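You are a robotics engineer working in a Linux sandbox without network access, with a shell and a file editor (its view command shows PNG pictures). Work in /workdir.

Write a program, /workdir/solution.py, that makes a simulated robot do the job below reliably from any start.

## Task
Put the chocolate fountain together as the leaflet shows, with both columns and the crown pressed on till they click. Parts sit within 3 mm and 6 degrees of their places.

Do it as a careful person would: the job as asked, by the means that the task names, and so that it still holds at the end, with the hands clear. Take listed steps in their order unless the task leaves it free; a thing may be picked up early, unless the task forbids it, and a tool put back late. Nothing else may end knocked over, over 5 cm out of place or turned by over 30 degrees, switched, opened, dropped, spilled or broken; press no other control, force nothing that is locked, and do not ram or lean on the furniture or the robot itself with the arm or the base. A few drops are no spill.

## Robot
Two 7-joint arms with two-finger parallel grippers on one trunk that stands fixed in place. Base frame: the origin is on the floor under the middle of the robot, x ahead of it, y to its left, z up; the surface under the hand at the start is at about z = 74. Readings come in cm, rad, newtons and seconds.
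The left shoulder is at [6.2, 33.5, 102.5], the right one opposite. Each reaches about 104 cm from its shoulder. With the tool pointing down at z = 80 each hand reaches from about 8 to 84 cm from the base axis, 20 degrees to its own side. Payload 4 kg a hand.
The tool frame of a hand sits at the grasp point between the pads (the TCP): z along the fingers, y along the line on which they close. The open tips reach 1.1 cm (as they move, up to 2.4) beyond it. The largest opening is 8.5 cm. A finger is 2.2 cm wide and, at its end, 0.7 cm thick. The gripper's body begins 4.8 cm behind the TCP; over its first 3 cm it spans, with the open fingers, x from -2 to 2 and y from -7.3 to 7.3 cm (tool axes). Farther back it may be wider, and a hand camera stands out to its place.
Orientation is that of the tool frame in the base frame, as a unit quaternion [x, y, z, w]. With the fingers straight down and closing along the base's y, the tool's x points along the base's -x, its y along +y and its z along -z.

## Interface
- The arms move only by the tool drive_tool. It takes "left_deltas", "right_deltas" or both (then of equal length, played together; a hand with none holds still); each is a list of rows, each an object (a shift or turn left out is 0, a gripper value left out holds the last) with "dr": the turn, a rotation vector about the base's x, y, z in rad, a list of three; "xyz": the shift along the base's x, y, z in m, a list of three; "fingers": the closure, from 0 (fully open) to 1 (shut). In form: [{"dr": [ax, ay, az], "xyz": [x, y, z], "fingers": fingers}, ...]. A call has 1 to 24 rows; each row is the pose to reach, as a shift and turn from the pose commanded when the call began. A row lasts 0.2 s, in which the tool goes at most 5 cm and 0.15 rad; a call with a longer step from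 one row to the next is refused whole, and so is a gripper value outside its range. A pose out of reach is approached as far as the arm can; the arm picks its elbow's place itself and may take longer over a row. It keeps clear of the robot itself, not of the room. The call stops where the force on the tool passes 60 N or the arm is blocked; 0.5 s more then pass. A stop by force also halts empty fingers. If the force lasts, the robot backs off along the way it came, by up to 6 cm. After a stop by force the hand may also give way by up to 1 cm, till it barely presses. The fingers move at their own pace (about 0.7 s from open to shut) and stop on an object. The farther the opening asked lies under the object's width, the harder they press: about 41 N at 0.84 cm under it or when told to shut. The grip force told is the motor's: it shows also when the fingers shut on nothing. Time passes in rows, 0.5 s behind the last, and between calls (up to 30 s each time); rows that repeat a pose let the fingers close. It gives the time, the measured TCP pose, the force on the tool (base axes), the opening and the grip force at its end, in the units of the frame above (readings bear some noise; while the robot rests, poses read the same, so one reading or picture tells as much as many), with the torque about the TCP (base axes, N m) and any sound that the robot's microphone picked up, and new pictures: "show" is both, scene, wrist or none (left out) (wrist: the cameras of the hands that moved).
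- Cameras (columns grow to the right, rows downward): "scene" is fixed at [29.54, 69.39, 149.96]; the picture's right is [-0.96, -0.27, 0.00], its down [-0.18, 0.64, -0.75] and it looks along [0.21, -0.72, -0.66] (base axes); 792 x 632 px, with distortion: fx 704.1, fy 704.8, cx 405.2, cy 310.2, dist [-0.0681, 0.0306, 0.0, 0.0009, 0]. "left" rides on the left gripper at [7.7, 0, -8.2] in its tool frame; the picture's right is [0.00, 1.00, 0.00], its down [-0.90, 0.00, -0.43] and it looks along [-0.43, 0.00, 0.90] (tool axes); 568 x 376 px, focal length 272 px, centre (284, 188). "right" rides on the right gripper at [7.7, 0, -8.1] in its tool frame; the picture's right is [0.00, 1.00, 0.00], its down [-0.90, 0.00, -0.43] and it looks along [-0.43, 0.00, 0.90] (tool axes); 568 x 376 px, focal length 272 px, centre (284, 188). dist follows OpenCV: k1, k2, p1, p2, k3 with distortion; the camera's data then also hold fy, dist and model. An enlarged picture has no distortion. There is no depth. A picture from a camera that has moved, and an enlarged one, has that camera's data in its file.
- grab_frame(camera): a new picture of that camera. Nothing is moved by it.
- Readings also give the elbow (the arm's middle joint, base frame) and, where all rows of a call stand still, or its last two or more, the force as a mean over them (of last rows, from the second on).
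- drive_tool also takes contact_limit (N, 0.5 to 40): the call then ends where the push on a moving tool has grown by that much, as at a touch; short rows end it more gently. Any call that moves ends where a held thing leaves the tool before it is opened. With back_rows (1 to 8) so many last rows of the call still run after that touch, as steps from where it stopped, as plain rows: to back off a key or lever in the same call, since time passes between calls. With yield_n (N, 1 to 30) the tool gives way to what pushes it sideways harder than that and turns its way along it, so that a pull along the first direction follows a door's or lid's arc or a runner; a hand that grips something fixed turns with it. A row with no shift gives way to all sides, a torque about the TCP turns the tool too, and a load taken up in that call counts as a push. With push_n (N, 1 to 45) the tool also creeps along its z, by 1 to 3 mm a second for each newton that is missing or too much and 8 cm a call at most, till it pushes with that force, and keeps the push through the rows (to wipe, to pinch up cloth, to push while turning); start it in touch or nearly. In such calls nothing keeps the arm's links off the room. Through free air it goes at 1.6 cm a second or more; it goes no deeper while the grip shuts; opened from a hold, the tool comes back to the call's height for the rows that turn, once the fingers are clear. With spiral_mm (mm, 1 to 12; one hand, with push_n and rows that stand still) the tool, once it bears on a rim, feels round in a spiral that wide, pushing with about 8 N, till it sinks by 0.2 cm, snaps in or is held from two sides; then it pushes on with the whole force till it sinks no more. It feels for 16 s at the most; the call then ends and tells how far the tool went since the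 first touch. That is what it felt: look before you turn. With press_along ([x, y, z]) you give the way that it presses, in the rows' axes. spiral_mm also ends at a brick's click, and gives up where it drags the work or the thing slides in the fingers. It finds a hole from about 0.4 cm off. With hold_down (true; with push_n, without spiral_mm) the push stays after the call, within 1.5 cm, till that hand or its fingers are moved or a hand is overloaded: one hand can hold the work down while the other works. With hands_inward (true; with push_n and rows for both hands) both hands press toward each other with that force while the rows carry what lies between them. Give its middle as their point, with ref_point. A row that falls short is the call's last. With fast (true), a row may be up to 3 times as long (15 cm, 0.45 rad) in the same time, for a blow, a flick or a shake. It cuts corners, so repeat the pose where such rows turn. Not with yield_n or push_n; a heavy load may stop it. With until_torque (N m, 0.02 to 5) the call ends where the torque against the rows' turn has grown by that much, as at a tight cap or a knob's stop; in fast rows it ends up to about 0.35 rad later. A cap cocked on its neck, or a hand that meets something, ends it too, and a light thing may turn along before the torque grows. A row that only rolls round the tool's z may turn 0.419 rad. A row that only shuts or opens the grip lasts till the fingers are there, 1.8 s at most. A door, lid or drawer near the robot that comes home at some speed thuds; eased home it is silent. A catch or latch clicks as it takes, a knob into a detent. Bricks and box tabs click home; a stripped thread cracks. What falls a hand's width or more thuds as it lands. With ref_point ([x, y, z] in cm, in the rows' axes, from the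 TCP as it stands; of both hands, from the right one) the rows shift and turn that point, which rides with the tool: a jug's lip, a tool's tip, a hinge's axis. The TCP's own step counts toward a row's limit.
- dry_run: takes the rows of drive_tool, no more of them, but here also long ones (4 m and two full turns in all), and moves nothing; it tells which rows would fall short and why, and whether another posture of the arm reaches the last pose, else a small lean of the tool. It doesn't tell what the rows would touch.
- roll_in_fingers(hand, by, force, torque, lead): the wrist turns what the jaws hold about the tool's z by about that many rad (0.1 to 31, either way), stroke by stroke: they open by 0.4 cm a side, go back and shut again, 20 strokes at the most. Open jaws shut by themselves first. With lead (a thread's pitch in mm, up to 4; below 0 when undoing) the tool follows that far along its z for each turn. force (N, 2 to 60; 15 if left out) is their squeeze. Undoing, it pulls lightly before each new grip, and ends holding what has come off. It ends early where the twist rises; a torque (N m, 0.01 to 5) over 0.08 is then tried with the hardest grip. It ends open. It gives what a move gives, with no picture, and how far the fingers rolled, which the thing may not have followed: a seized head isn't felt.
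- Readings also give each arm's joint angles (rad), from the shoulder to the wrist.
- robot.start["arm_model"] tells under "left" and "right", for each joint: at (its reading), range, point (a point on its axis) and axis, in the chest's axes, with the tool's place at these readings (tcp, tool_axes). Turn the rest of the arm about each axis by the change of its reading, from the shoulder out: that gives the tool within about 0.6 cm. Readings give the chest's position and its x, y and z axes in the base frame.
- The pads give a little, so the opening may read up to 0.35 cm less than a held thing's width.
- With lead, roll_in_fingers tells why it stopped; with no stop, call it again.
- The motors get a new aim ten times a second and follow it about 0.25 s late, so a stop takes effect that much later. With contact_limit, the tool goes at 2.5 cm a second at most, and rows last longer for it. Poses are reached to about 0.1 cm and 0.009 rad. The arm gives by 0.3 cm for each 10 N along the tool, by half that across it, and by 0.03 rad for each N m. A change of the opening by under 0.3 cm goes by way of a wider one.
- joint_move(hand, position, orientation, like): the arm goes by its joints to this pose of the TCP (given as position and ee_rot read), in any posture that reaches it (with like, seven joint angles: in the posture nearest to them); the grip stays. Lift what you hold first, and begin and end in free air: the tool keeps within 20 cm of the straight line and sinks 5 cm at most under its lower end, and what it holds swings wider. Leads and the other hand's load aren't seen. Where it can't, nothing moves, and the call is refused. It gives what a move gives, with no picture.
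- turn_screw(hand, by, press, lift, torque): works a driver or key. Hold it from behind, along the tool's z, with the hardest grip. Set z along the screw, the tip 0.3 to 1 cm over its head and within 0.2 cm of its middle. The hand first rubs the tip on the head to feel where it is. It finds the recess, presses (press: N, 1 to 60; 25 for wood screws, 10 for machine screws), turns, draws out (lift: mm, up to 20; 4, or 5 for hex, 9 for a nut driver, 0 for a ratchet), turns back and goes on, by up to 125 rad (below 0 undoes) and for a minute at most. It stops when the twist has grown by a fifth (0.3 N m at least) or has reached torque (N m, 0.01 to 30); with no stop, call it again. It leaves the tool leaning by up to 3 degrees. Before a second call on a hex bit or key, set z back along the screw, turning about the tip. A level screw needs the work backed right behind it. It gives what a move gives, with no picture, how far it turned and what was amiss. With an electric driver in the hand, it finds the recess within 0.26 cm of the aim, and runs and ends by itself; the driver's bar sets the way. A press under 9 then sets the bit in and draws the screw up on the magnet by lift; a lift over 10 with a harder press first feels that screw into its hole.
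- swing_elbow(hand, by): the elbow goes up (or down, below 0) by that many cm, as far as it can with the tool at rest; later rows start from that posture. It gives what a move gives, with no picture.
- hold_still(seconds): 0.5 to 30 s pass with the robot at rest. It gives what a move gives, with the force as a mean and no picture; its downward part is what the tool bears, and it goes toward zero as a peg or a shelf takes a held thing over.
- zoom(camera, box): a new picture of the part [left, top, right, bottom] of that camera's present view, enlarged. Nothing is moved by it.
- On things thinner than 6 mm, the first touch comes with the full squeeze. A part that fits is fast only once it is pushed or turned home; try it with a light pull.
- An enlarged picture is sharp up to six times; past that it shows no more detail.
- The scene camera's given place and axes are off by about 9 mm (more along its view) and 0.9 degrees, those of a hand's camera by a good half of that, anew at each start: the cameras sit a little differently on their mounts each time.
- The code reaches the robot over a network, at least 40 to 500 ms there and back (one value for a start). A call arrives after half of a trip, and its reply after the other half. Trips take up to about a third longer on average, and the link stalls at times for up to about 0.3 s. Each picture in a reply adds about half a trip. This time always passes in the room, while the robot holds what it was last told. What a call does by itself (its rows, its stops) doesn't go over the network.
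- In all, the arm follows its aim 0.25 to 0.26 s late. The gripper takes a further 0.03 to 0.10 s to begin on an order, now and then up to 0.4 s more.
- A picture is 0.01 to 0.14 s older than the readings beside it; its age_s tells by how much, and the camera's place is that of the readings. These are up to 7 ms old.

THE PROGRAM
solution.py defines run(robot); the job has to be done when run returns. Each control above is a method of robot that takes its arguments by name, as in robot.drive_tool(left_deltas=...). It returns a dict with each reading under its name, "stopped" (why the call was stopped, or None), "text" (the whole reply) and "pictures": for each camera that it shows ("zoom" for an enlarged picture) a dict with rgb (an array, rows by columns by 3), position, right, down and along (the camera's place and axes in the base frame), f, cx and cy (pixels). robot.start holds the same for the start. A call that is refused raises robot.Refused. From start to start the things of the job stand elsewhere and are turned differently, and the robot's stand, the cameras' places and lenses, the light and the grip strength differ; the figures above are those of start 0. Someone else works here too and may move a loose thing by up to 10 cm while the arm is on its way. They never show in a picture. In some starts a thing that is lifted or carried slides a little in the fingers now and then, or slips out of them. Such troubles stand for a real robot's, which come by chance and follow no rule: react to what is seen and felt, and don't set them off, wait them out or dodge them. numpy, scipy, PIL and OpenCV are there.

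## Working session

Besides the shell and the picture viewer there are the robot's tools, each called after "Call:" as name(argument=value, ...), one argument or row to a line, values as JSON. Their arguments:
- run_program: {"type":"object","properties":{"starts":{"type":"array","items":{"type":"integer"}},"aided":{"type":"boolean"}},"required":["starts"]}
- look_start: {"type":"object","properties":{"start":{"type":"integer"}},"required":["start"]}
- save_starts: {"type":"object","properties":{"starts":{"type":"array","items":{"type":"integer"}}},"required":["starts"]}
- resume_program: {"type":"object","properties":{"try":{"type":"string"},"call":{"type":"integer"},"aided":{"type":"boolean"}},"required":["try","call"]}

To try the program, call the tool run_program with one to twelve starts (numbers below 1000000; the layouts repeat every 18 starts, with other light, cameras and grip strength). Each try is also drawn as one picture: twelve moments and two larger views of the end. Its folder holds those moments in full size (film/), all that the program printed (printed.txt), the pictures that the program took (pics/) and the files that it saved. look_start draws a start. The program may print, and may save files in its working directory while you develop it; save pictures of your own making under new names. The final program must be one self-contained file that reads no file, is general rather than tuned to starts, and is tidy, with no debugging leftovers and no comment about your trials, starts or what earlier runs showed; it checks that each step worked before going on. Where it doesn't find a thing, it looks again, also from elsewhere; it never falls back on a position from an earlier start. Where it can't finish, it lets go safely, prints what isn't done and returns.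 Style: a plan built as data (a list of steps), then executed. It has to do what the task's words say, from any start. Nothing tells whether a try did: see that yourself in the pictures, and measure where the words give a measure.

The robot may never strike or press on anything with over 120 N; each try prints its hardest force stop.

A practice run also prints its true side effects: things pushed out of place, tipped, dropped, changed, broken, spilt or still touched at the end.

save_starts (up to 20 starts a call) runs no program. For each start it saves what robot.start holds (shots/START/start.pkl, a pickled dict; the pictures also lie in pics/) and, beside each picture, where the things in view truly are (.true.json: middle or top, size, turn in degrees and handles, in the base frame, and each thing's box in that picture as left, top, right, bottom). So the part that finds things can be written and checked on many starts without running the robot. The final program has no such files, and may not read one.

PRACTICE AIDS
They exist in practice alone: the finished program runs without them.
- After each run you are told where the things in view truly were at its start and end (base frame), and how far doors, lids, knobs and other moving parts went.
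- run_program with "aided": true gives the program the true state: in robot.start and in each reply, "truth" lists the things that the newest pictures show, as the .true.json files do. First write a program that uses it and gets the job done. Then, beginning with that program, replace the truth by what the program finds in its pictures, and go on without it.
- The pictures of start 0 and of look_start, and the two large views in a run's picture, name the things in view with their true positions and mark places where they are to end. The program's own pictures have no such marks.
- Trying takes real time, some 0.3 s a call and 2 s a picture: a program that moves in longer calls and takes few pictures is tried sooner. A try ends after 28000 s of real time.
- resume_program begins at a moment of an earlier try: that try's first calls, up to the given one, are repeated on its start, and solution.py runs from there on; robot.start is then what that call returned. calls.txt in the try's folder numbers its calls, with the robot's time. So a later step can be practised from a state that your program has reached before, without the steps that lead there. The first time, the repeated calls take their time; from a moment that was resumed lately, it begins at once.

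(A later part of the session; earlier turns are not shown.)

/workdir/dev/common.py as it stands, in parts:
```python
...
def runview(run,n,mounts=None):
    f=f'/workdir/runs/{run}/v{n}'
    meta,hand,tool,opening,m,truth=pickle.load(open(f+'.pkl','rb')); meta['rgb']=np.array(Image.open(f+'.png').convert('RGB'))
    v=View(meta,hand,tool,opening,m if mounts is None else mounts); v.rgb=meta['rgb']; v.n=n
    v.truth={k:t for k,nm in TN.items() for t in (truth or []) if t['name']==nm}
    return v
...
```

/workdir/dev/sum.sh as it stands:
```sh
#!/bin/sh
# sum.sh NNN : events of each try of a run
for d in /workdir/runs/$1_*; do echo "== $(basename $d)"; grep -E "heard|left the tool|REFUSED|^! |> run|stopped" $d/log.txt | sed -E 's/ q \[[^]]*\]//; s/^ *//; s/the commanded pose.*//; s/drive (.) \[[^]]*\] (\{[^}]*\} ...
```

Call:
run_program(
  starts=[10,12,14,15,16,17,23,27,29,31],
  aided=true,
)

```text
start 10: the program ran to its end; ended at 629 s after 387 calls; force stops 0; side effects: none; picture: runs/023_start10/film.png
truly, at the start (base frame, cm): fountain base middle [58.2, -1.7, 79.1], turned -177.0 degrees; fountain basin middle [60.7, 18.0, 76.0], turned -98.0 degrees; fountain auger middle [44.6, 3.6, 82.7], turned -95.0 degrees; large fountain tier middle [63.7, -21.5, 75.6], turned -93.0 degrees; middle fountain tier middle [45.0, -37.1, 76.0], turned -104.0 degrees; small fountain tier middle [45.9, -21.6, 75.2], turned -56.0 degrees; lower fountain column middle [41.4, 27.9, 78.7], turned 47.0 degrees; upper fountain column middle [53.3, 34.9, 77.9], turned 146.0 degrees; fountain crown middle [60.2, -40.0, 75.3], turned 78.0 degrees; peg stand middle [44.6, 3.6, 75.4], turned -95.0 degrees; fountain leaflet middle [82.2, -2.2,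 87.3], turned -90.0 degrees
truly, at the end (base frame, cm): fountain base middle [58.2, -1.7, 79.1], turned -177.0 degrees; fountain basin middle [58.2, -1.9, 83.0], turned -124.0 degrees; fountain auger middle [58.3, -2.0, 90.2], turned -89.0 degrees; large fountain tier middle [58.3, -1.9, 86.8], turned -132.0 degrees; middle fountain tier middle [58.3, -1.8, 92.0], turned -155.0 degrees; small fountain tier middle [58.2, -1.9, 94.4], turned 11.0 degrees; lower fountain column middle [58.2, -1.9, 86.2], turned -32.0 degrees; upper fountain column middle [58.2, -1.9, 93.3], turned 170.0 degrees; fountain crown middle [58.2, -1.9, 97.3], turned 56.0 degrees; toadstool biscuit middle [53.7, 54.5, 77.9], turned -90.0 degrees; short fir biscuit middle [58.7, 54.5, 78.7], turned -90.0 degrees; pointed fir biscuit middle [63.7, 54.5, 79.5], turned -90.0 degrees; wafer roll middle [48.7, 54.5, 76.3], turned -90.0 degrees; toadstool lock pin middle [54.8, -77.1, 77.0], turned -90.0 degrees; short biscuit rack middle [56.2, 54.5, 75.0], turned -90.0 degrees; pin block middle [54.8, -77.1, 75.7], turned -90.0 degrees
The fountain is together.

start 12: the program ran to its end; ended at 485 s after 270 calls; force stops 0; side effects: none; picture: runs/023_start12/film.png
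truly, at the start (base frame, cm): fountain base middle [66.8, -3.4, 79.1], turned -88.0 degrees; fountain basin middle [73.2, 25.7, 76.0], turned -55.0 degrees; fountain auger middle [53.3, 15.1, 82.7], turned -99.0 degrees; large fountain tier middle [73.7, -22.0, 75.6], turned -90.0 degrees; middle fountain tier middle [52.7, -31.8, 76.0], turned -170.0 degrees; small fountain tier middle [59.0, -18.6, 75.2], turned 144.0 degrees; lower fountain column middle [52.4, 32.2, 78.7], turned 17.0 degrees; upper fountain column middle [53.6, 0.7, 77.9], turned -101.0 degrees; fountain crown middle [62.0, -42.7, 75.3], turned 164.0 degrees; peg stand middle [53.3, 15.1, 75.4], turned -99.0 degrees
truly, at the end (base frame, cm): 
lower column: it slipped out of the fingers
lower column: it isn't between the fingers
lower column: it isn't between the fingers
lower column: it isn't to be seen in the fingers
lower column: it isn't between the fingers
lower column: it didn't click
Not done: it didn't click. Not put on: lower column, large tier, upper column, middle tier, small tier, crown.

start 14: the program ran to its end; ended at 809 s after 413 calls; force stops 0; side effects: none; picture: runs/023_start14/film.png
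truly, at the start (base frame, cm): fountain base middle [61.4, 1.2, 79.1], turned -141.0 degrees; fountain basin middle [58.9, 27.9, 76.0], turned -18.0 degrees; fountain auger middle [44.4, 9.9, 82.7], turned -73.0 degrees; large fountain tier middle [61.3, -26.5, 75.6], turned 134.0 degrees; middle fountain tier middle [44.8, -35.4, 76.0], turned -79.0 degrees; small fountain tier middle [44.2, -6.5, 75.2], turned 112.0 degrees; lower fountain column middle [41.4, 41.2, 78.7], turned 56.0 degrees; upper fountain column middle [42.2, 30.7, 77.9], turned -60.0 degrees; fountain crown middle [59.1, -42.6, 75.3], turned -159.0 degrees; peg stand middle [44.4, 9.9, 75.4], turned -73.0 degrees; fountain leaflet middle [83.6, -3.0, 87.3], turned -90.0 degrees
truly, at the end (base frame, cm): fountain base middle [61.4, 1.2, 79.1], turned -141.0 degrees; fountain basin middle [61.7, 1.0, 83.0], turned -68.0 degrees; fountain auger middle [61.6, 1.0, 90.2], turned -51.0 degrees; large fountain tier middle [61.7, 1.0, 86.8], turned -179.0 degrees; middle fountain tier middle [61.7, 1.0, 92.0], turned -131.0 degrees; small fountain tier middle [61.7, 0.9, 94.4], turned 89.0 degrees; lower fountain column middle [61.7, 1.0, 86.2], turned 100.0 degrees; upper fountain column middle [61.7, 1.0, 93.3], turned -151.0 degrees; fountain crown middle [61.7, 1.0, 97.3], turned -176.0 degrees; toadstool biscuit middle [53.7, 54.5, 77.9], turned -90.0 degrees; short fir biscuit middle [58.7, 54.5, 78.7], turned -90.0 degrees; pointed fir biscuit middle [63.7, 54.5, 79.5], turned -90.0 degrees; wafer roll middle [48.7, 54.5, 76.3], turned -90.0 degrees; toadstool lock pin middle [54.8, -77.1, 77.0], turned -90.0 degrees; short biscuit rack middle [56.2, 54.5, 75.0], turned -90.0 degrees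; pin block middle [54.8, -77.1, 75.7], turned -90.0 degrees
The fountain is together.

start 15: the program ran to its end; ended at 696 s after 392 calls; force stops 0; side effects: none; picture: runs/023_start15/film.png
truly, at the start (base frame, cm): fountain base middle [56.8, 3.8, 79.1], turned -62.0 degrees; fountain basin middle [56.1, 31.4, 76.0], turned -169.0 degrees; fountain auger middle [38.5, 12.1, 82.7], turned -107.0 degrees; large fountain tier middle [52.8, -17.1, 75.6], turned 155.0 degrees; middle fountain tier middle [46.0, -40.9, 76.0], turned 85.0 degrees; small fountain tier middle [35.7, -16.1, 75.2], turned -71.0 degrees; lower fountain column middle [40.1, -2.6, 78.7], turned -113.0 degrees; upper fountain column middle [38.8, 39.4, 77.9], turned -32.0 degrees; fountain crown middle [71.2, -36.7, 75.3], turned 167.0 degrees; peg stand middle [38.5, 12.1, 75.4], turned -107.0 degrees; fountain leaflet middle [78.6, -3.0, 87.3], turned -90.0 degrees
truly, at the end (base frame, cm): fountain base middle [56.8, 3.8, 79.1], turned -62.0 degrees; fountain basin middle [57.1, 3.9, 83.0], turned 137.0 degrees; fountain auger middle [57.0, 3.9, 90.2], turned -66.0 degrees; large fountain tier middle [57.1, 4.0, 86.8], turned -156.0 degrees; middle fountain tier middle [57.1, 3.9, 92.0], turned 49.0 degrees; small fountain tier middle [57.1, 3.9, 94.4], turned -69.0 degrees; lower fountain column middle [57.1, 3.9, 86.2], turned -115.0 degrees; upper fountain column middle [57.1, 3.9, 93.3], turned 19.0 degrees; fountain crown middle [57.1, 3.9, 97.3], turned 165.0 degrees; wafer roll middle [43.7, 54.5, 76.3], turned -90.0 degrees; toadstool lock pin middle [49.8, -77.1, 77.0], turned -90.0 degrees; short biscuit rack middle [51.2, 54.5,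 75.0], turned -90.0 degrees; gingerbread roof panel middle [58.7, 69.8, 75.1], turned -90.0 degrees; pin block middle [49.8, -77.1, 75.7], turned -90.0 degrees
The fountain is together.

start 16: the program ran to its end; ended at 481 s after 298 calls; force stops 0; side effects: none; picture: runs/023_start16/film.png
truly, at the start (base frame, cm): fountain base middle [66.2, 13.5, 79.1], turned 155.0 degrees; fountain basin middle [66.4, 35.9, 76.0], turned -86.0 degrees; fountain auger middle [48.6, 23.1, 82.7], turned -93.0 degrees; large fountain tier middle [67.4, -7.5, 75.6], turned 84.0 degrees; middle fountain tier middle [50.6, -20.5, 76.0], turned 47.0 degrees; small fountain tier middle [54.2, -2.8, 75.2], turned -68.0 degrees; lower fountain column middle [45.1, 14.2, 78.7], turned 108.0 degrees; upper fountain column middle [46.1, 35.5, 77.9], turned 45.0 degrees; fountain crown middle [74.8, -25.0, 75.3], turned -12.0 degrees; peg stand middle [48.6, 23.1, 75.4], turned -93.0 degrees
truly, at the end (base frame, cm): fountain base middle [66.2, 13.5, 79.1], turned 155.0 degrees; fountain basin middle [66.2, 13.3, 83.0], turned -42.0 degrees; fountain auger middle [66.1, 13.3, 90.2], turned -117.0 degrees; large fountain tier middle [66.3, 13.3, 86.8], turned 112.0 degrees; middle fountain tier middle [50.6, -20.5, 76.0], turned 47.0 degrees; small fountain tier middle [54.2, -2.8, 75.2], turned -68.0 degrees; lower fountain column middle [66.2, 13.3, 86.2], turned 82.0 degrees; upper fountain column middle [66.2, 13.3, 93.4], turned 99.0 degrees; fountain crown middle [74.8, -25.0, 75.3], turned -12.0 degrees; toadstool lock pin middle [59.8, -62.1, 77.0], turned -90.0 degrees; pin block middle [59.8, -62.1, 75.7], turned -90.0 degrees
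large tier: it slipped out of the fingers
large tier: it slipped out of the fingers
Not done: a joint has popped and doesn't click again. Not put on: middle tier, small tier, crown.

start 17: the program ran to its end; ended at 837 s after 435 calls; force stops 0; side effects: none; picture: runs/023_start17/film.png
truly, at the start (base frame, cm): fountain base middle [65.9, -7.8, 79.1], turned -59.0 degrees; fountain basin middle [68.3, 13.9, 76.0], turned -89.0 degrees; fountain auger middle [50.7, 6.5, 82.7], turned -90.0 degrees; large fountain tier middle [66.0, -26.5, 75.6], turned -98.0 degrees; middle fountain tier middle [51.0, -41.2, 76.0], turned -109.0 degrees; small fountain tier middle [47.7, -17.6, 75.2], turned 37.0 degrees; lower fountain column middle [54.9, 18.8, 78.7], turned 21.0 degrees; upper fountain column middle [43.3, -6.5, 77.9], turned 165.0 degrees; fountain crown middle [77.3, -44.5, 75.3], turned -168.0 degrees; peg stand middle [50.7, 6.5, 75.4], turned -90.0 degrees
truly, at the end (base frame, cm): fountain base middle [65.9, -7.8, 79.1], turned -59.0 degrees; fountain basin middle [66.1, -7.7, 83.0], turned -116.0 degrees; fountain auger middle [66.1, -7.7, 90.2], turned -61.0 degrees; large fountain tier middle [66.2, -7.7, 86.8], turned -134.0 degrees; middle fountain tier middle [66.2, -7.7, 92.0], turned -150.0 degrees; small fountain tier middle [52.4, -9.0, 75.2], turned -158.0 degrees; lower fountain column middle [66.1, -7.7, 86.2], turned -29.0 degrees; upper fountain column middle [66.1, -7.7, 93.3], turned 149.0 degrees; fountain crown middle [67.2, -16.2, 76.4], turned -169.0 degrees; toadstool lock pin middle [59.8, -82.1, 77.0], turned -90.0 degrees
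Not done: a joint has popped and doesn't click again. Not put on: nothing.

start 23: the program ran to its end; ended at 363 s after 210 calls; force stops 0; side effects: none; picture: runs/023_start23/film.png
truly, at the start (base frame, cm): fountain base middle [65.7, -1.2, 79.1], turned 107.0 degrees; fountain basin middle [81.5, 28.1, 76.0], turned -93.0 degrees; fountain auger middle [65.1, 26.5, 82.7], turned -80.0 degrees; large fountain tier middle [84.9, -14.4, 75.6], turned -95.0 degrees; middle fountain tier middle [67.3, -19.1, 76.0], turned -87.0 degrees; small fountain tier middle [84.5, 3.8, 75.2], turned -129.0 degrees; lower fountain column middle [59.5, 35.3, 78.7], turned 94.0 degrees; upper fountain column middle [74.5, 47.5, 77.9], turned 55.0 degrees; fountain crown middle [70.6, -34.0, 75.3], turned 62.0 degrees; peg stand middle [65.1, 26.5, 75.4], turned -80.0 degrees
truly, at the end (base frame, cm): fountain base middle [65.7, -1.2, 79.1], turned 107.0 degrees; fountain basin middle [65.5, -1.4, 83.0], turned -75.0 degrees; fountain auger middle [65.5, -1.2, 90.2], turned -74.0 degrees; large fountain tier middle [65.5, -1.4, 86.8], turned -95.0 degrees; middle fountain tier middle [67.3, -19.1, 76.0], turned -87.0 degrees; small fountain tier middle [84.5, 3.8, 75.2], turned -129.0 degrees; lower fountain column middle [65.5, -1.4, 86.2], turned 110.0 degrees; upper fountain column middle [78.4, 48.1, 76.0], turned 100.0 degrees; fountain crown middle [70.6, -34.0, 75.3], turned 62.0 degrees; wafer roll middle [68.7, 64.5, 76.3], turned -90.0 degrees; toadstool biscuit middle [73.7, 64.5, 77.9], turned -90.0 degrees
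upper column: it slipped out of the fingers
upper column: the upper column isn't to be seen upright on the table
Not done: the upper column isn't to be seen upright on the table. Not put on: upper column, middle tier, small tier, crown.

start 27: the program ran to its end; ended at 659 s after 403 calls; force stops 0; side effects: none; picture: runs/023_start27/film.png
truly, at the start (base frame, cm): fountain base middle [54.8, 3.9, 79.1], turned 77.0 degrees; fountain basin middle [57.7, 29.4, 76.0], turned -168.0 degrees; fountain auger middle [36.8, 5.0, 82.7], turned -88.0 degrees; large fountain tier middle [56.2, -24.3, 75.6], turned -85.0 degrees; middle fountain tier middle [43.9, -40.5, 76.0], turned -7.0 degrees; small fountain tier middle [39.4, -25.6, 75.2], turned 16.0 degrees; lower fountain column middle [37.8, -8.6, 78.7], turned 41.0 degrees; upper fountain column middle [32.5, 24.3, 77.9], turned -43.0 degrees; fountain crown middle [68.4, -38.5, 75.3], turned 60.0 degrees; peg stand middle [36.8, 5.0, 75.4], turned -88.0 degrees
truly, at the end (base frame, cm): fountain base middle [54.8, 3.9, 79.1], turned 77.0 degrees; fountain basin middle [54.5, 3.9, 83.0], turned 133.0 degrees; fountain auger middle [54.5, 4.0, 90.2], turned -106.0 degrees; large fountain tier middle [54.6, 3.9, 86.8], turned -26.0 degrees; middle fountain tier middle [54.5, 3.8, 92.0], turned -50.0 degrees; small fountain tier middle [54.6, 3.8, 94.4], turned 98.0 degrees; lower fountain column middle [54.5, 3.9, 86.2], turned 33.0 degrees; upper fountain column middle [54.5, 3.9, 93.3], turned -50.0 degrees; fountain crown middle [54.5, 3.9, 97.3], turned 59.0 degrees; short fir biscuit middle [53.7, 54.5, 78.7], turned -90.0 degrees; pointed fir biscuit middle [58.7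, 54.5, 79.5], turned -90.0 degrees; toadstool biscuit middle [48.7, 54.5, 77.9], turned -90.0 degrees; wafer roll middle [43.7, 54.5, 76.3], turned -90.0 degrees; short biscuit rack middle [51.2, 54.5, 75.0], turned -90.0 degrees; toadstool lock pin middle [49.8, -77.1, 77.0], turned -90.0 degrees; pin block middle [49.8, -77.1, 75.7], turned -90.0 degrees
lower column: it slipped out of the fingers
small tier: it slipped out of the fingers
The fountain is together.

start 29: the program ran to its end; ended at 705 s after 393 calls; force stops 0; side effects: none; picture: runs/023_start29/film.png
truly, at the start (base frame, cm): fountain base middle [65.6, 14.4, 79.1], turned 95.0 degrees; fountain basin middle [68.9, 48.3, 76.0], turned 22.0 degrees; fountain auger middle [63.8, 29.3, 82.7], turned -105.0 degrees; large fountain tier middle [61.6, -10.1, 75.6], turned -93.0 degrees; middle fountain tier middle [51.6, -24.6, 76.0], turned -10.0 degrees; small fountain tier middle [48.9, -6.0, 75.2], turned 14.0 degrees; lower fountain column middle [46.7, 14.2, 78.7], turned 148.0 degrees; upper fountain column middle [43.5, 33.1, 77.9], turned -22.0 degrees; fountain crown middle [67.1, -29.1, 75.3], turned -112.0 degrees; peg stand middle [63.8, 29.3, 75.4], turned -105.0 degrees
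truly, at the end (base frame, cm): fountain base middle [65.6, 14.4, 79.1], turned 95.0 degrees; fountain basin middle [65.4, 14.4, 83.0], turned 49.0 degrees; fountain auger middle [65.3, 14.4, 90.2], turned -85.0 degrees; large fountain tier middle [65.5, 14.4, 86.8], turned -71.0 degrees; middle fountain tier middle [65.4, 14.4, 92.0], turned 79.0 degrees; small fountain tier middle [65.4, 14.3, 94.4], turned 11.0 degrees; lower fountain column middle [65.4, 14.4, 86.2], turned 129.0 degrees; upper fountain column middle [65.4, 14.4, 93.3], turned -98.0 degrees; fountain crown middle [65.4, 14.4, 97.3], turned -48.0 degrees; toadstool lock pin middle [59.8, -62.1, 77.0], turned -90.0 degrees; toadstool biscuit middle [58.7, 69.5, 77.9], turned -90.0 degrees; short fir biscuit middle [63.7, 69.5, 78.7], turned -90.0 degrees; wafer roll middle [53.7, 69.5, 76.3], turned -90.0 degrees; pin block middle [59.8, -62.1, 75.7], turned -90.0 degrees; pointed fir biscuit middle [68.7, 69.5, 79.5], turned -90.0 degrees; short biscuit rack middle [61.2, 69.5, 75.0], turned -90.0 degrees
The fountain is together.

start 31: the program ran to its end; ended at 433 s after 241 calls; force stops 0; side effects: none; picture: runs/023_start31/film.png
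truly, at the start (base frame, cm): fountain base middle [40.6, -2.3, 79.1], turned 89.0 degrees; fountain basin middle [52.0, 17.3, 76.0], turned 1.0 degrees; fountain auger middle [33.1, 15.3, 82.7], turned -75.0 degrees; large fountain tier middle [55.0, -19.5, 75.6], turned -86.0 degrees; middle fountain tier middle [34.5, -35.1, 76.0], turned 100.0 degrees; small fountain tier middle [39.2, -20.4, 75.2], turned 28.0 degrees; lower fountain column middle [33.7, 26.3, 78.7], turned 164.0 degrees; upper fountain column middle [44.2, 32.2, 77.9], turned -46.0 degrees; fountain crown middle [71.3, -33.0, 75.3], turned 114.0 degrees; peg stand middle [33.1, 15.3, 75.4], turned -75.0 degrees; fountain leaflet middle [73.6, -3.0, 87.3], turned -90.0 degrees
truly, at the end (base frame, cm): fountain base middle [40.6, -2.3, 79.1], turned 89.0 degrees; fountain basin middle [40.4, -2.3, 83.0], turned -33.0 degrees; fountain auger middle [40.4, -2.3, 90.2], turned -90.0 degrees; large fountain tier middle [40.4, -2.3, 86.8], turned -141.0 degrees; middle fountain tier middle [34.5, -35.1, 76.0], turned 100.0 degrees; small fountain tier middle [39.2, -20.4, 75.2], turned 28.0 degrees; lower fountain column middle [40.4, -2.3, 86.2], turned 68.0 degrees; upper fountain column middle [34.1, 29.4, 76.0], turned -78.0 degrees; fountain crown middle [71.3, -33.0, 75.3], turned 114.0 degrees; pointed fir biscuit middle [53.7, 54.5, 79.5], turned -90.0 degrees; short fir biscuit middle [48.7, 54.5, 78.7], turned -90.0 degrees; toadstool biscuit middle [43.7, 54.5, 77.9], turned -90.0 degrees; short biscuit rack middle [46.2, 54.5, 75.0], turned -90.0 degrees; wafer roll middle [38.7, 54.5, 76.3], turned -90.0 degrees; toadstool lock pin middle [44.8, -77.1, 77.0], turned -90.0 degrees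; gingerbread roof panel middle [53.7, 69.8, 75.1], turned -90.0 degrees
basin: the spindle doesn't show through the basin's hole
upper column: it slipped out of the fingers
upper column: the upper column isn't to be seen upright on the table
Not done: the upper column isn't to be seen upright on the table. Not put on: upper column, middle tier, small tier, crown.
```

```bash
cd /workdir && dev/sum.sh 023 | cut -c1-175
```

```text
== 023_start10
bas aug low (snap#132) lar upp (snap#201) mid sma 
   #265 r [57.49 -2.13 97.11] F [0.4 0.2 2.2] w 4.280 g 34 | heard: pop

   #282 r [58.21 -1.88 97.19] F [-0.8 -0.9  1.5] w 6.240 g 0 | r4 the held thing left the tool; 
(snap#298) cro 
   #334 r [57.63 -2.13 99.53] F [ 0.4 -0.3  0.3] w 5.540 g 34 | heard: pop
(snap#337) 
   #367 r [58.23 -1.96 97.29] F [-0.7  0.1  1.3] w 6.220 g 0 | r4 the held thing left the tool; 
(snap#384) 
== 023_start12
bas aug low 
   REFUSED drive_tool Trouble('it slipped out of the fingers')

   ! run Trouble('it slipped out of the fingers')
low 
   ! run Trouble("it isn't between the fingers")
low 
   ! run Trouble("it isn't between the fingers")
low 
   #170 l [66.3  -2.98 90.68] F [-0.2  0.1  0.7] w 3.450 g 32 | r7 TOUCH

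   ! run Trouble("it isn't to be seen in the fingers")

   #177 l [62.62 38.98 83.24] F [0.3 0.7 0.5] w 3.450 g 32 | r8 TOUCH
low 
   ! run Trouble("it isn't between the fingers")
low 
   ! run Trouble("it didn't click")

== 023_start14
bas aug low (snap#136) lar upp 
   #211 l [60.98  1.25 96.95] F [-0.4  0.8  3.4] w 3.440 g 9 | heard: snap, pop
(snap#231) mid 
   #263 r [61.09  0.78 94.84] F [-1.1  0.9 -1.2] w 4.300 g 35 | heard: pop
(snap#282) sma cro 
   #356 r [61.2   0.82 99.4 ] F [-0.7 -0.5  0.1] w 5.440 g 14 | heard: snap, pop
(snap#410) 
== 023_start15
bas aug low (snap#133) lar upp (snap#194) mid sma cro 
   #295 r [56.36  3.62 99.31] F [ 0.1 -0.5  2.6] w 5.450 g 14 | heard: snap, pop

   #325 l [57.03  3.85 96.36] F [0.3 0.8 8.3] w 5.490 g 0 | heard: pop
(snap#326) (snap#369) 
== 023_start16
bas aug low (snap#131) lar 
   REFUSED drive_tool Trouble('it slipped out of the fingers')

   ! run Trouble('it slipped out of the fingers')
lar 
   REFUSED drive_tool Trouble('it slipped out of the fingers')

   ! run Trouble('it slipped out of the fingers')
lar upp 
   #231 l [65.38 13.33 96.91] F [ 0.5  1.  -0.3] w 3.380 g 35 | heard: pop
(snap#237) 
== 023_start17
bas aug low (snap#128) lar upp (snap#189) mid sma cro 
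   #291 r [65.61 -7.79 99.41] F [ 0.  -1.1  2.8] w 5.560 g 13 | heard: snap, pop

   #323 r [66.16 -7.74 97.08] F [-0.7 -0.4  1.1] w 6.230 g 0 | r4 the held thing left the tool; 

   #325 r [ 66.22  -7.79 104.73] F [ 1.3  0.  -0.9] w 5.540 g 28 | heard: pop

   #374 r [66.16 -7.67 96.97] F [-0.3  0.8  1.1] w 6.190 g 0 | r4 the held thing left the tool; 

   #380 r [57.95 -6.45 89.38] F [-0.2 -0.1  0.6] w 4.150 g 30 | heard: snap | r13 TOUCH

   #382 r [55.28 -6.23 92.16] F [0.1 0.5 0.4] w 4.670 g 0 | heard: thud

== 023_start23
bas aug low (snap#136) lar upp 
   REFUSED drive_tool Trouble('it slipped out of the fingers')

   ! run Trouble('it slipped out of the fingers')
upp 
   ! run Trouble("the upper column isn't to be seen upright on the table")

== 023_start27
bas aug low 
   REFUSED drive_tool Trouble('it slipped out of the fingers')

   ! run Trouble('it slipped out of the fingers')
low (snap#155) lar upp 
   #223 r [54.06  3.71 97.31] F [-0.2  1.1  3.6] w 3.340 g 9 | heard: snap, pop
(snap#238) mid sma 
   REFUSED drive_tool Trouble('it slipped out of the fingers')

   ! run Trouble('it slipped out of the fingers')
sma cro 
   #352 r [54.1   3.71 99.36] F [0.7 0.5 3.6] w 5.580 g 14 | heard: snap, pop

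   #382 l [54.61  3.95 99.18] F [-0.4  0.3  0.7] w 6.480 g 1 | r5 the held thing left the tool; 
(snap#398) 
== 023_start29
bas aug low (snap#125) lar upp 
   #193 l [64.58 14.45 96.9 ] F [-0.1  1.   2.6] w 3.490 g 10 | heard: snap, pop
(snap#208) mid sma 
   #276 l [64.8  14.42 97.12] F [-0.1 -0.4  0.7] w 4.200 g 27 | heard: pop
(snap#308) cro 
   #342 r [64.8  13.94 99.66] F [ 0.6 -0.1 -0.6] w 5.510 g 28 | heard: pop
(snap#347) (snap#389) 
== 023_start31
bas 
   ! run Trouble("the spindle doesn't show through the basin's hole")

   #58 l [51.59 17.12 95.71] F [-0.5 -0.8  0.1] w 2.370 g 2 | heard: thud

   REFUSED drive_tool Trouble('it slipped out of the fingers')
bas aug low (snap#161) lar upp 
   REFUSED drive_tool Trouble('it slipped out of the fingers')

   ! run Trouble('it slipped out of the fingers')
upp 
   ! run Trouble("the upper column isn't to be seen upright on the table")
```

```bash
cd /workdir && grep -n "" runs/023_start17/log.txt | sed -n '/#288 /,/#335 /p' | cut -d: -f2- | sed -E 's/ q \[[^]]*\]//; s/^ *//' | cut -c1-170; echo; grep -n "" runs/023_start16/log.txt | sed -n '/#226 /,/#258 /p' | cut -d: -f2- | sed -E 's/ q \[[^]]*\]//; s/^ *//' | cut -c1-170
```

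```text
#288 drive r []  -> [65.56 -7.82 99.68]y14.3t145.7 F [ 0.2 -0.5  0.6] w 5.560 g 14
#289 drive r [-0.   -0.   -0.11]  -> [65.55 -7.8  99.57]y14.3t145.7 F [ 0.6 -0.5 -1.1] w 5.560 g 13
#290 drive r [-0.   -0.   -0.11]  -> [65.58 -7.78 99.52]y14.5t145.8 F [-0.8 -0.3  1.5] w 5.560 g 14
#291 drive r [-0.   -0.   -0.11]  -> [65.61 -7.79 99.41]y14.3t145.7 F [ 0.  -1.1  2.8] w 5.560 g 13 | heard: snap, pop
> let_go
#292 drive r []  -> [65.61 -7.8  99.32]y14.3t145.7 F [ 0.3 -0.4  1.1] w 8.270 g 0
#293 drive r [0.   0.   5.24]  -> [ 65.59  -7.85 104.51]y14.3t145.7 F [-0.2 -0.7  0. ] w 8.270 g 0
> check
#294 grab v102
after <[66.16 -7.71 96.07]y-2.6t0.3 227/270=0.82> [ 0.02 -0.01  0.01]
confirm base <[66.18 -7.69 74.11]y30.9t0.0 446/522=0.84>
#295 drive r []  -> [ 65.58  -7.84 104.52]y14.3t145.7 F [-0.3 -0.5  0. ] w 4.770 g 0
#296 drive r [0.52 0.13 2.58] {contact_limit:6} -> [ 66.18  -7.72 107.12]y14.4t151.2 F [-0.8  0.3 -0.3] w 4.720 g 0
#297 drive r [-0.07  0.01 -0.01]  -> [ 66.04  -7.74 107.11]y14.4t151.2 F [-0.3  0.1  0.1] w 4.760 g 0
#298 drive r [ 0.06  0.03 -5.61] {contact_limit:3} -> [ 66.11  -7.66 101.48]y14.4t151.2 F [-0.4  0.2 -0.8] w 4.720 g 0
#299 drive r [ 0.    0.   -0.11]  -> [ 66.12  -7.65 101.41]y14.4t151.2 F [-0.3 -0.1  0.1] w 4.720 g 0
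#300 drive r [ 0.    0.   -0.11]  -> [ 66.1   -7.65 101.29]y14.4t151.2 F [ 0.3 -0.4  0.7] w 4.720 g 0
#301 drive r [ 0.    0.   -0.11]  -> [ 66.11  -7.64 101.21]y14.4t151.2 F [ 0.2 -0.2  0.1] w 4.720 g 0
#302 drive r [ 0.    0.   -0.11]  -> [ 66.09  -7.63 101.1 ]y14.4t151.2 F [-0.2 -0.8 -0.5] w 4.720 g 0
#303 drive r [ 0.    0.   -0.11]  -> [ 66.1   -7.64 101.01]y14.4t151.2 F [ 0.6 -0.2  0.7] w 4.750 g 0
#304 drive r [ 0.    0.   -0.11]  -> [ 66.09  -7.64 101.  ]y14.6t151.1 F [-0.2 -0.2  3. ] w 4.750 g 0
#305 drive r [ 0.    0.   -0.11]  -> [ 66.02  -7.68 101.  ]y14.6t151.4 F [ 1.2 -0.2  3.7] w 4.750 g 0
#306 drive r [ 0.    0.   -0.11]  -> [ 66.11  -7.65 100.99]y14.7t151.2 F [0.3 1.1 6.7] w 4.750 g 1
#307 drive r [-0.01 -0.06  6.11]  -> [ 66.06  -7.67 106.77]y14.6t151.5 F [-0.2  0.2 -1.1] w 4.750 g 0
#308 drive r []  -> [ 66.04  -7.68 106.74]y14.6t151.5 F [0.4 0.3 0.2] w 6.250 g 0
#309 drive r [ 0.2   0.   -4.46] {contact_limit:6} -> [ 66.31  -7.66 102.33]y14.6t151.5 F [-0.2  0.8 -0.4] w 6.250 g 0
#310 drive r [-0.07 -0.02 -5.65] {contact_limit:3} -> [66.24 -7.75 96.62]y14.6t151.5 F [0.2 0.1 0.1] w 6.250 g 0
#311 drive r [ 0.    0.   -0.11]  -> [66.22 -7.72 96.51]y14.6t151.5 F [ 0.2 -0.1  0. ] w 6.250 g 0
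#312 drive r [ 0.    0.   -0.11]  -> [66.23 -7.73 96.41]y14.6t151.5 F [-0.6  0.8  0.1] w 6.250 g 0
#313 drive r [ 0.    0.   -0.11]  -> [66.21 -7.73 96.32]y14.6t151.5 F [-0.3  0.2  0.3] w 6.250 g 0
#314 drive r [ 0.    0.   -0.11]  -> [66.2  -7.72 96.23]y14.6t151.5 F [-0.1  0.4  0.3] w 6.250 g 0
#315 drive r [ 0.    0.   -0.11]  -> [66.22 -7.73 96.12]y14.6t151.5 F [-0.4 -0.4  0. ] w 6.250 g 0
#316 drive r [ 0.    0.   -0.11]  -> [66.21 -7.7  96.07]y14.6t151.5 F [0.3 0.1 1.5] w 6.260 g 1
#317 drive r [ 0.    0.   -0.11]  -> [66.21 -7.68 95.99]y14.6t151.5 F [-0.2  0.1  1.7] w 6.320 g 1
#318 drive r [ 0.    0.   -0.11]  -> [66.21 -7.67 95.94]y14.6t151.4 F [-0.4  0.8  3.2] w 6.350 g 2
#319 drive r [ 0.    0.   -0.11]  -> [66.19 -7.68 95.92]y14.6t151.4 F [0.3 0.  3.1] w 6.350 g 2
#320 drive r [ 0.    0.   -0.11]  -> [66.2  -7.68 95.89]y14.6t151.4 F [ 0.4 -0.2  3.9] w 6.420 g 3
#321 drive r [ 0.    0.   -0.11]  -> [66.26 -7.67 95.85]y14.6t151.3 F [-1.1 -1.1  4.3] w 6.470 g 4
#322 drive r [ 0.    0.   -0.11]  -> [66.25 -7.67 95.81]y14.6t151.2 F [0.6 0.6 6.7] w 6.470 g 5
#323 drive r [-0.01 -0.01  6.47]  -> [66.16 -7.74 97.08]y14.6t151.4 F [-0.7 -0.4  1.1] w 6.230 g 0 | stopped in row 4 (right hand): the held thing left the tool; the comm
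#324 drive r []  -> [66.13 -7.71 96.98]y14.3t151.4 F [-1.7  1.3 -1. ] w 5.570 g 29
#325 drive r [0.   0.   7.68]  -> [ 66.22  -7.79 104.73]y14.5t151.6 F [ 1.3  0.  -0.9] w 5.540 g 28 | heard: pop
#326 drive r [-10.95   1.67  -0.07]  -> [ 55.18  -6.12 104.67]y-7.9t138.7 F [0.  0.1 0.3] w 5.540 g 28
#327 drive r [  0.09   0.   -12.41] {contact_limit:6} -> [55.32 -6.08 92.23]y-7.9t138.7 F [-0.1  0.7  0.6] w 5.540 g 28
#328 drive r [ 3.61 -0.57 -4.18] {contact_limit:3} -> [58.95 -6.68 88.08]y-8.1t138.7 F [ 0.1 -0.3 -0.1] w 5.540 g 28
#329 drive r [ 0.07 -0.01 -0.08]  -> [58.95 -6.65 87.98]y-8.1t138.7 F [0.4 0.2 0.1] w 5.540 g 28
#330 drive r [ 0.07 -0.01 -0.08]  -> [59.06 -6.6  87.86]y-8.1t138.7 F [-1.2 -0.6 -0.8] w 5.540 g 28
#331 drive r [ 0.07 -0.01 -0.08]  -> [59.06 -6.6  87.87]y-8.1t138.7 F [-0.3  0.  -0.6] w 5.540 g 28
#332 drive r [ 0.07 -0.01 -0.08]  -> [59.17 -6.66 87.77]y-8.1t138.7 F [-0.5  0.6 -0.7] w 5.540 g 28
#333 drive r [ 0.07 -0.01 -0.08]  -> [59.18 -6.68 87.67]y-8.1t138.7 F [ 0.   0.5 -0.5] w 5.540 g 28
#334 drive r [ 0.07 -0.01 -0.08]  -> [59.29 -6.75 87.56]y-8.1t138.7 F [ 0.5 -0.7 -0.4] w 5.540 g 28
#335 drive r [ 0.07 -0.01 -0.08]  -> [59.36 -6.73 87.57]y-8.1t138.7 F [ 0.7  0.3 -0.3] w 5.540 g 28

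#226 drive l [ 0.03  0.07 -0.05]  -> [ 65.43  13.38 105.48]y-7.5t145.2 F [-0.5  0.8 -0.2] w 3.380 g 35
#227 drive l [-0.06 -0.    0.06]  -> [ 65.45  13.36 105.64]y-7.5t145.2 F [0.6 1.1 0.6] w 3.380 g 35
#228 drive l [-0.08  0.01 -0.06]  -> [ 65.29  13.39 105.55]y-7.7t145.2 F [-1.2 -0.2  0.2] w 3.380 g 35
#229 drive l [ 0.06 -0.   -6.93] {contact_limit:4} -> [65.44 13.48 98.52]y-7.7t145.2 F [-0.5 -0.8 -1. ] w 3.380 g 35
#230 drive l [-0.07 -0.07  0.08]  -> [65.33 13.36 98.63]y-7.7t145.2 F [ 0.2  0.  -1. ] w 3.380 g 35
#231 drive l [-0.   -0.   -1.66] {contact_limit:5} -> [65.38 13.33 96.91]y-7.7t145.3 F [ 0.5  1.  -0.3] w 3.380 g 35 | heard: pop
above seat 0.134 True
> click
#232 drive l []  -> [65.36 13.33 97.03]y-7.7t145.3 F [-0.2  0.4 -1.5] w 3.380 g 15
#233 drive l []  -> [65.38 13.32 96.89]y-7.7t145.3 F [0.3 0.1 0. ] w 3.380 g 5
#234 drive l []  -> [65.37 13.32 96.98]y-7.7t145.3 F [-0.2 -0.1 -0.1] w 3.380 g 10
#235 drive l []  -> [65.38 13.32 96.96]y-7.7t145.3 F [-0.5  0.4 -0.4] w 3.380 g 8
#236 drive l [-0.   -0.   -0.11]  -> [65.31 13.3  96.88]y-7.7t145.3 F [-0.5  0.  -0.3] w 3.380 g 7
#237 drive l [-0.   -0.   -0.11]  -> [65.4  13.33 96.86]y-7.7t145.2 F [ 0.5 -0.6  2. ] w 3.380 g 8 | heard: snap
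> let_go
#238 drive l []  -> [65.37 13.35 96.78]y-7.7t145.2 F [ 0.1  0.  -0.8] w 6.160 g 0
#239 drive l [0.   0.   6.71]  -> [ 65.22  13.39 103.51]y-7.7t145.2 F [0.3 0.9 0.5] w 6.160 g 0
> check
#240 grab v79
after <[65.92 13.32 89.37]y54.4t1.4 142/198=0.69> [-0.21  0.01  0.03]
confirm base <[66.12 13.27 74.  ]y64.7t0.0 470/613=0.76>
#241 drive l []  -> [ 65.22  13.37 103.53]y-7.7t145.2 F [-0.2 -0.5  0.3] w 0.000 g 28
#242 drive l [-9.79 -2.8  -0.04]  -> [ 55.47  10.58 103.63]y14.1t139.0 F [ 1.  -0.3 -0.7] w 0.000 g 29
#243 drive l [ -0.04  -0.01 -11.45] {contact_limit:6} -> [55.42 10.41 92.1 ]y13.9t138.6 F [ 0.3 -1.   0.2] w 0.000 g 29
#244 drive l [0.01 0.13 0.07]  -> [55.3  10.59 92.1 ]y13.9t138.6 F [0.2 0.3 0.4] w 0.000 g 29
#245 drive l [ 0.11 -0.01  0.07]  -> [55.5  10.58 92.11]y13.9t138.6 F [-0.4 -0.2  0.2] w 0.000 g 29
#246 drive l [-0.05 -0.    0.06]  -> [55.47 10.6  92.24]y13.9t138.6 F [-0.1 -0.4  1.1] w 0.000 g 29
#247 drive l [ 3.54  0.88 -4.27] {contact_limit:3} -> [59.06 11.63 87.97]y14.4t139.0 F [-0.1  0.9  0.6] w 0.000 g 29
#248 drive l [ 0.07  0.02 -0.08]  -> [59.08 11.55 87.97]y14.4t139.0 F [ 0.5 -0.2  0.3] w 0.000 g 29
#249 drive l [ 0.07  0.02 -0.08]  -> [59.21 11.63 87.86]y14.4t138.9 F [-0.3 -0.1  0.5] w 0.000 g 29
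#250 drive l [ 0.07  0.02 -0.08]  -> [59.27 11.67 87.77]y14.4t138.9 F [ 0.5  0.1 -0.3] w 0.000 g 29
#251 drive l [ 0.07  0.02 -0.08]  -> [59.29 11.67 87.7 ]y14.5t138.9 F [-1.3 -0.6  1.8] w 0.000 g 29
#252 drive l [ 0.07  0.02 -0.08]  -> [59.42 11.67 87.69]y14.5t138.9 F [-0.3  1.2  2.5] w 0.000 g 29
#253 drive l [ 0.07  0.02 -0.08]  -> [59.44 11.67 87.67]y14.4t138.8 F [-1.9 -0.3  4.2] w 0.000 g 29
#254 drive l [ 0.07  0.02 -0.08]  -> [59.57 11.65 87.43]y14.5t138.9 F [-0.1  0.3  2.2] w 0.000 g 29
#255 drive l [ 0.07  0.02 -0.08]  -> [59.59 11.64 87.4 ]y14.5t139.0 F [-1.8 -0.9  2.3] w 0.000 g 29
#256 drive l [ 0.07  0.02 -0.08]  -> [59.62 11.62 87.4 ]y14.5t138.8 F [-2.5 -0.7  4.3] w 0.000 g 30
#257 drive l [ 0.07  0.02 -0.08]  -> [59.62 11.61 87.39]y14.6t138.7 F [-3.4  0.   5.8] w 0.000 g 30
#258 drive l [ 0.07  0.02 -0.08]  -> [59.64 11.6  87.37]y14.6t138.7 F [-5.7 -1.3  8.6] w 0.000 g 26
```

```bash
cd /workdir && grep -n "" runs/023_start16/log.txt | sed -n '/#258 /,/#295 /p' | cut -d: -f2- | sed -E 's/ q \[[^]]*\]//; s/^ *//; s/y14[0-9.]*t[0-9.]*//; s/ w 0.000.*//' | cut -c1-130; python3 - <<'E'
exec(open('/workdir/dev/common.py').read())
for n in range(74,80):
    v=runview('023_start16',n); print(n,[(k,v.truth[k]['centre'],v.truth[k]['foot_top_z'][0],v.truth[k]['tilt']) for k in ('basin','lower column','large tier','upper column') if k in v.truth])
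E
grep -h "heard" runs/023_start16/calls.txt | head; head -3 runs/023_start16/calls.txt | cut -c1-300
```

```text
#258 drive l [ 0.07  0.02 -0.08]  -> [59.64 11.6  87.37] F [-5.7 -1.3  8.6]
#259 drive l [-4.21 -1.03  4.81]  -> [55.66 10.82 91.75] F [ 0.2 -1.3 -0.8]
#260 drive l []  -> [55.66 10.82 91.76] F [-0.3  0.4  0.5]
#261 drive l [-0.23 -0.25  0.42] {contact_limit:6} -> [55.45 10.51 92.13] F [0.4 0.  0.8]
#262 drive l [ 3.56  0.97 -4.16] {contact_limit:3} -> [58.98 11.48 88.11] F [ 0.1  0.1 -0.8]
#263 drive l [ 0.07  0.02 -0.08]  -> [59.1  11.52 88.05] F [-0.2  0.3 -0.6]
#264 drive l [ 0.07  0.02 -0.08]  -> [59.09 11.51 87.93] F [0.1 0.2 0.2]
#265 drive l [ 0.07  0.02 -0.08]  -> [59.21 11.55 87.85] F [0.3 0.8 1.3]
#266 drive l [ 0.07  0.02 -0.08]  -> [59.26 11.54 87.84] F [-0.4  0.4 -0.2]
#267 drive l [ 0.07  0.02 -0.08]  -> [59.34 11.58 87.73] F [ 0.3 -0.5  0.7]
#268 drive l [ 0.07  0.02 -0.08]  -> [59.31 11.57 87.64] F [-0.7 -0.1  0.2]
#269 drive l [ 0.07  0.02 -0.08]  -> [59.51 11.6  87.54] F [-1.7 -0.2  0.4]
#270 drive l [ 0.07  0.02 -0.08]  -> [59.51 11.61 87.54] F [-1.8 -1.   0. ]
#271 drive l [ 0.07  0.02 -0.08]  -> [59.61 11.69 87.42] F [-0.3 -1.2 -0.1]
#272 drive l [ 0.07  0.02 -0.08]  -> [59.68 11.62 87.36] F [-2.8 -0.9  1. ]
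#273 drive l [ 0.07  0.02 -0.08]  -> [59.69 11.62 87.34] F [-2.4 -0.1  3.3]
#274 drive l [ 0.07  0.02 -0.08]  -> [59.7  11.61 87.33] F [-5.2 -0.8  5.7]
#275 drive l [-4.27 -1.04  4.85]  -> [55.49 10.69 91.98] F [ 0.2 -0.4 -0.1]
#276 drive l []  -> [55.5  10.68 91.96] F [-0.1  1.   0. ]
#277 drive l [-0.05 -0.08  0.18]  -> [55.43 10.63 92.06] F [-0.4 -0.8 -0.1]
#278 drive l [ 0.   -0.04  0.1 ]  -> [55.51 10.55 92.17] F [ 0.2 -0.1 -0.2]
#279 drive l [-0.06  0.02  0.01]  -> [55.36 10.57 92.15] F [ 0.1  0.2 -0.5]
#280 drive l [0.06 0.   0.03]  -> [55.41 10.44 92.27] F [-0.4  0.1 -0.3]
#281 drive l [ 3.6   1.04 -4.3 ] {contact_limit:3} -> [59.05 11.54 87.95] F [ 0.3 -0.1 -0.2]
#282 drive l [ 0.07  0.02 -0.08]  -> [59.1  11.6  87.88] F [-0.5  0.2  1. ]
#283 drive l [ 0.07  0.02 -0.08]  -> [59.1  11.59 87.89] F [-0.3  0.1  0.2]
#284 drive l [ 0.07  0.02 -0.08]  -> [59.25 11.58 87.75] F [-0.6  0.3  0.1]
#285 drive l [ 0.07  0.02 -0.08]  -> [59.32 11.61 87.68] F [-0.5 -0.2 -0.4]
#286 drive l [ 0.07  0.02 -0.08]  -> [59.39 11.53 87.48] F [-0.9  0.1  0.4]
#287 drive l [ 0.07  0.02 -0.08]  -> [59.45 11.67 87.42] F [-0.9 -0.2 -0.3]
#288 drive l [ 0.07  0.02 -0.08]  -> [59.52 11.7  87.46] F [-2.7 -0.5  1.3]
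#289 drive l [ 0.07  0.02 -0.08]  -> [59.6  11.74 87.34] F [-1.7 -0.6  1.6]
#290 drive l [ 0.07  0.02 -0.08]  -> [59.62 11.74 87.32] F [-2.2 -1.   2.4]
#291 drive l [ 0.07  0.02 -0.08]  -> [59.62 11.75 87.31] F [-3.2 -1.1  2.2]
#292 drive l [ 0.07  0.02 -0.08]  -> [59.64 11.74 87.3 ] F [-5.5 -0.9  5.2]
#293 drive l [ 0.07  0.02 -0.08]  -> [59.65 11.73 87.29] F [-7.8 -1.6  5.9]
#294 drive l [-4.22 -1.16  4.89]  -> [55.69 10.69 91.95] F [-0.2  0.4 -0.2]
joints 2 2 1
#295 drive l [ 0.    0.   11.54]  -> [ 55.85  10.52 103.32] F [0.  0.8 0.9]
74 [('basin', [66.0, 13.3, 83.0], 81.0, 0), ('lower column', [66.0, 13.3, 86.2], 81.4, 0), ('large tier', [66.0, 13.3, 86.8], 85.2, 0), ('upper column', [62.5, 13.7, 104.0], 100.1, 0)]
75 [('basin', [66.0, 13.3, 83.0], 81.0, 0), ('lower column', [66.0, 13.3, 86.2], 81.4, 0), ('large tier', [66.0, 13.3, 86.8], 85.2, 0), ('upper column', [62.5, 13.7, 104.0], 100.1, 0)]
76 [('basin', [66.0, 13.3, 83.0], 81.0, 0), ('lower column', [66.0, 13.3, 86.2], 81.4, 0), ('large tier', [66.0, 13.3, 86.8], 85.2, 0), ('upper column', [62.5, 13.8, 104.0], 100.1, 0)]
77 [('basin', [66.0, 13.3, 83.0], 81.0, 0), ('lower column', [66.0, 13.3, 86.2], 81.4, 0), ('large tier', [66.0, 13.3, 86.8], 85.2, 0), ('upper column', [65.9, 13.1, 102.1], 98.1, 0)]
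78 [('basin', [66.0, 13.3, 83.0], 81.0, 0), ('lower column', [66.0, 13.3, 86.2], 81.4, 0), ('large tier', [66.0, 13.3, 86.8], 85.2, 0), ('upper column', [65.9, 13.1, 102.1], 98.1, 0)]
79 [('basin', [66.0, 13.3, 83.0], 81.0, 0), ('lower column', [66.0, 13.3, 86.2], 81.4, 0), ('large tier', [66.0, 13.3, 86.8], 85.2, 0), ('upper column', [66.0, 13.2, 93.4], 89.4, 0)]
1 0.8 s drive_tool
2 9.1 s joint_move
3 9.2 s grab_frame
```

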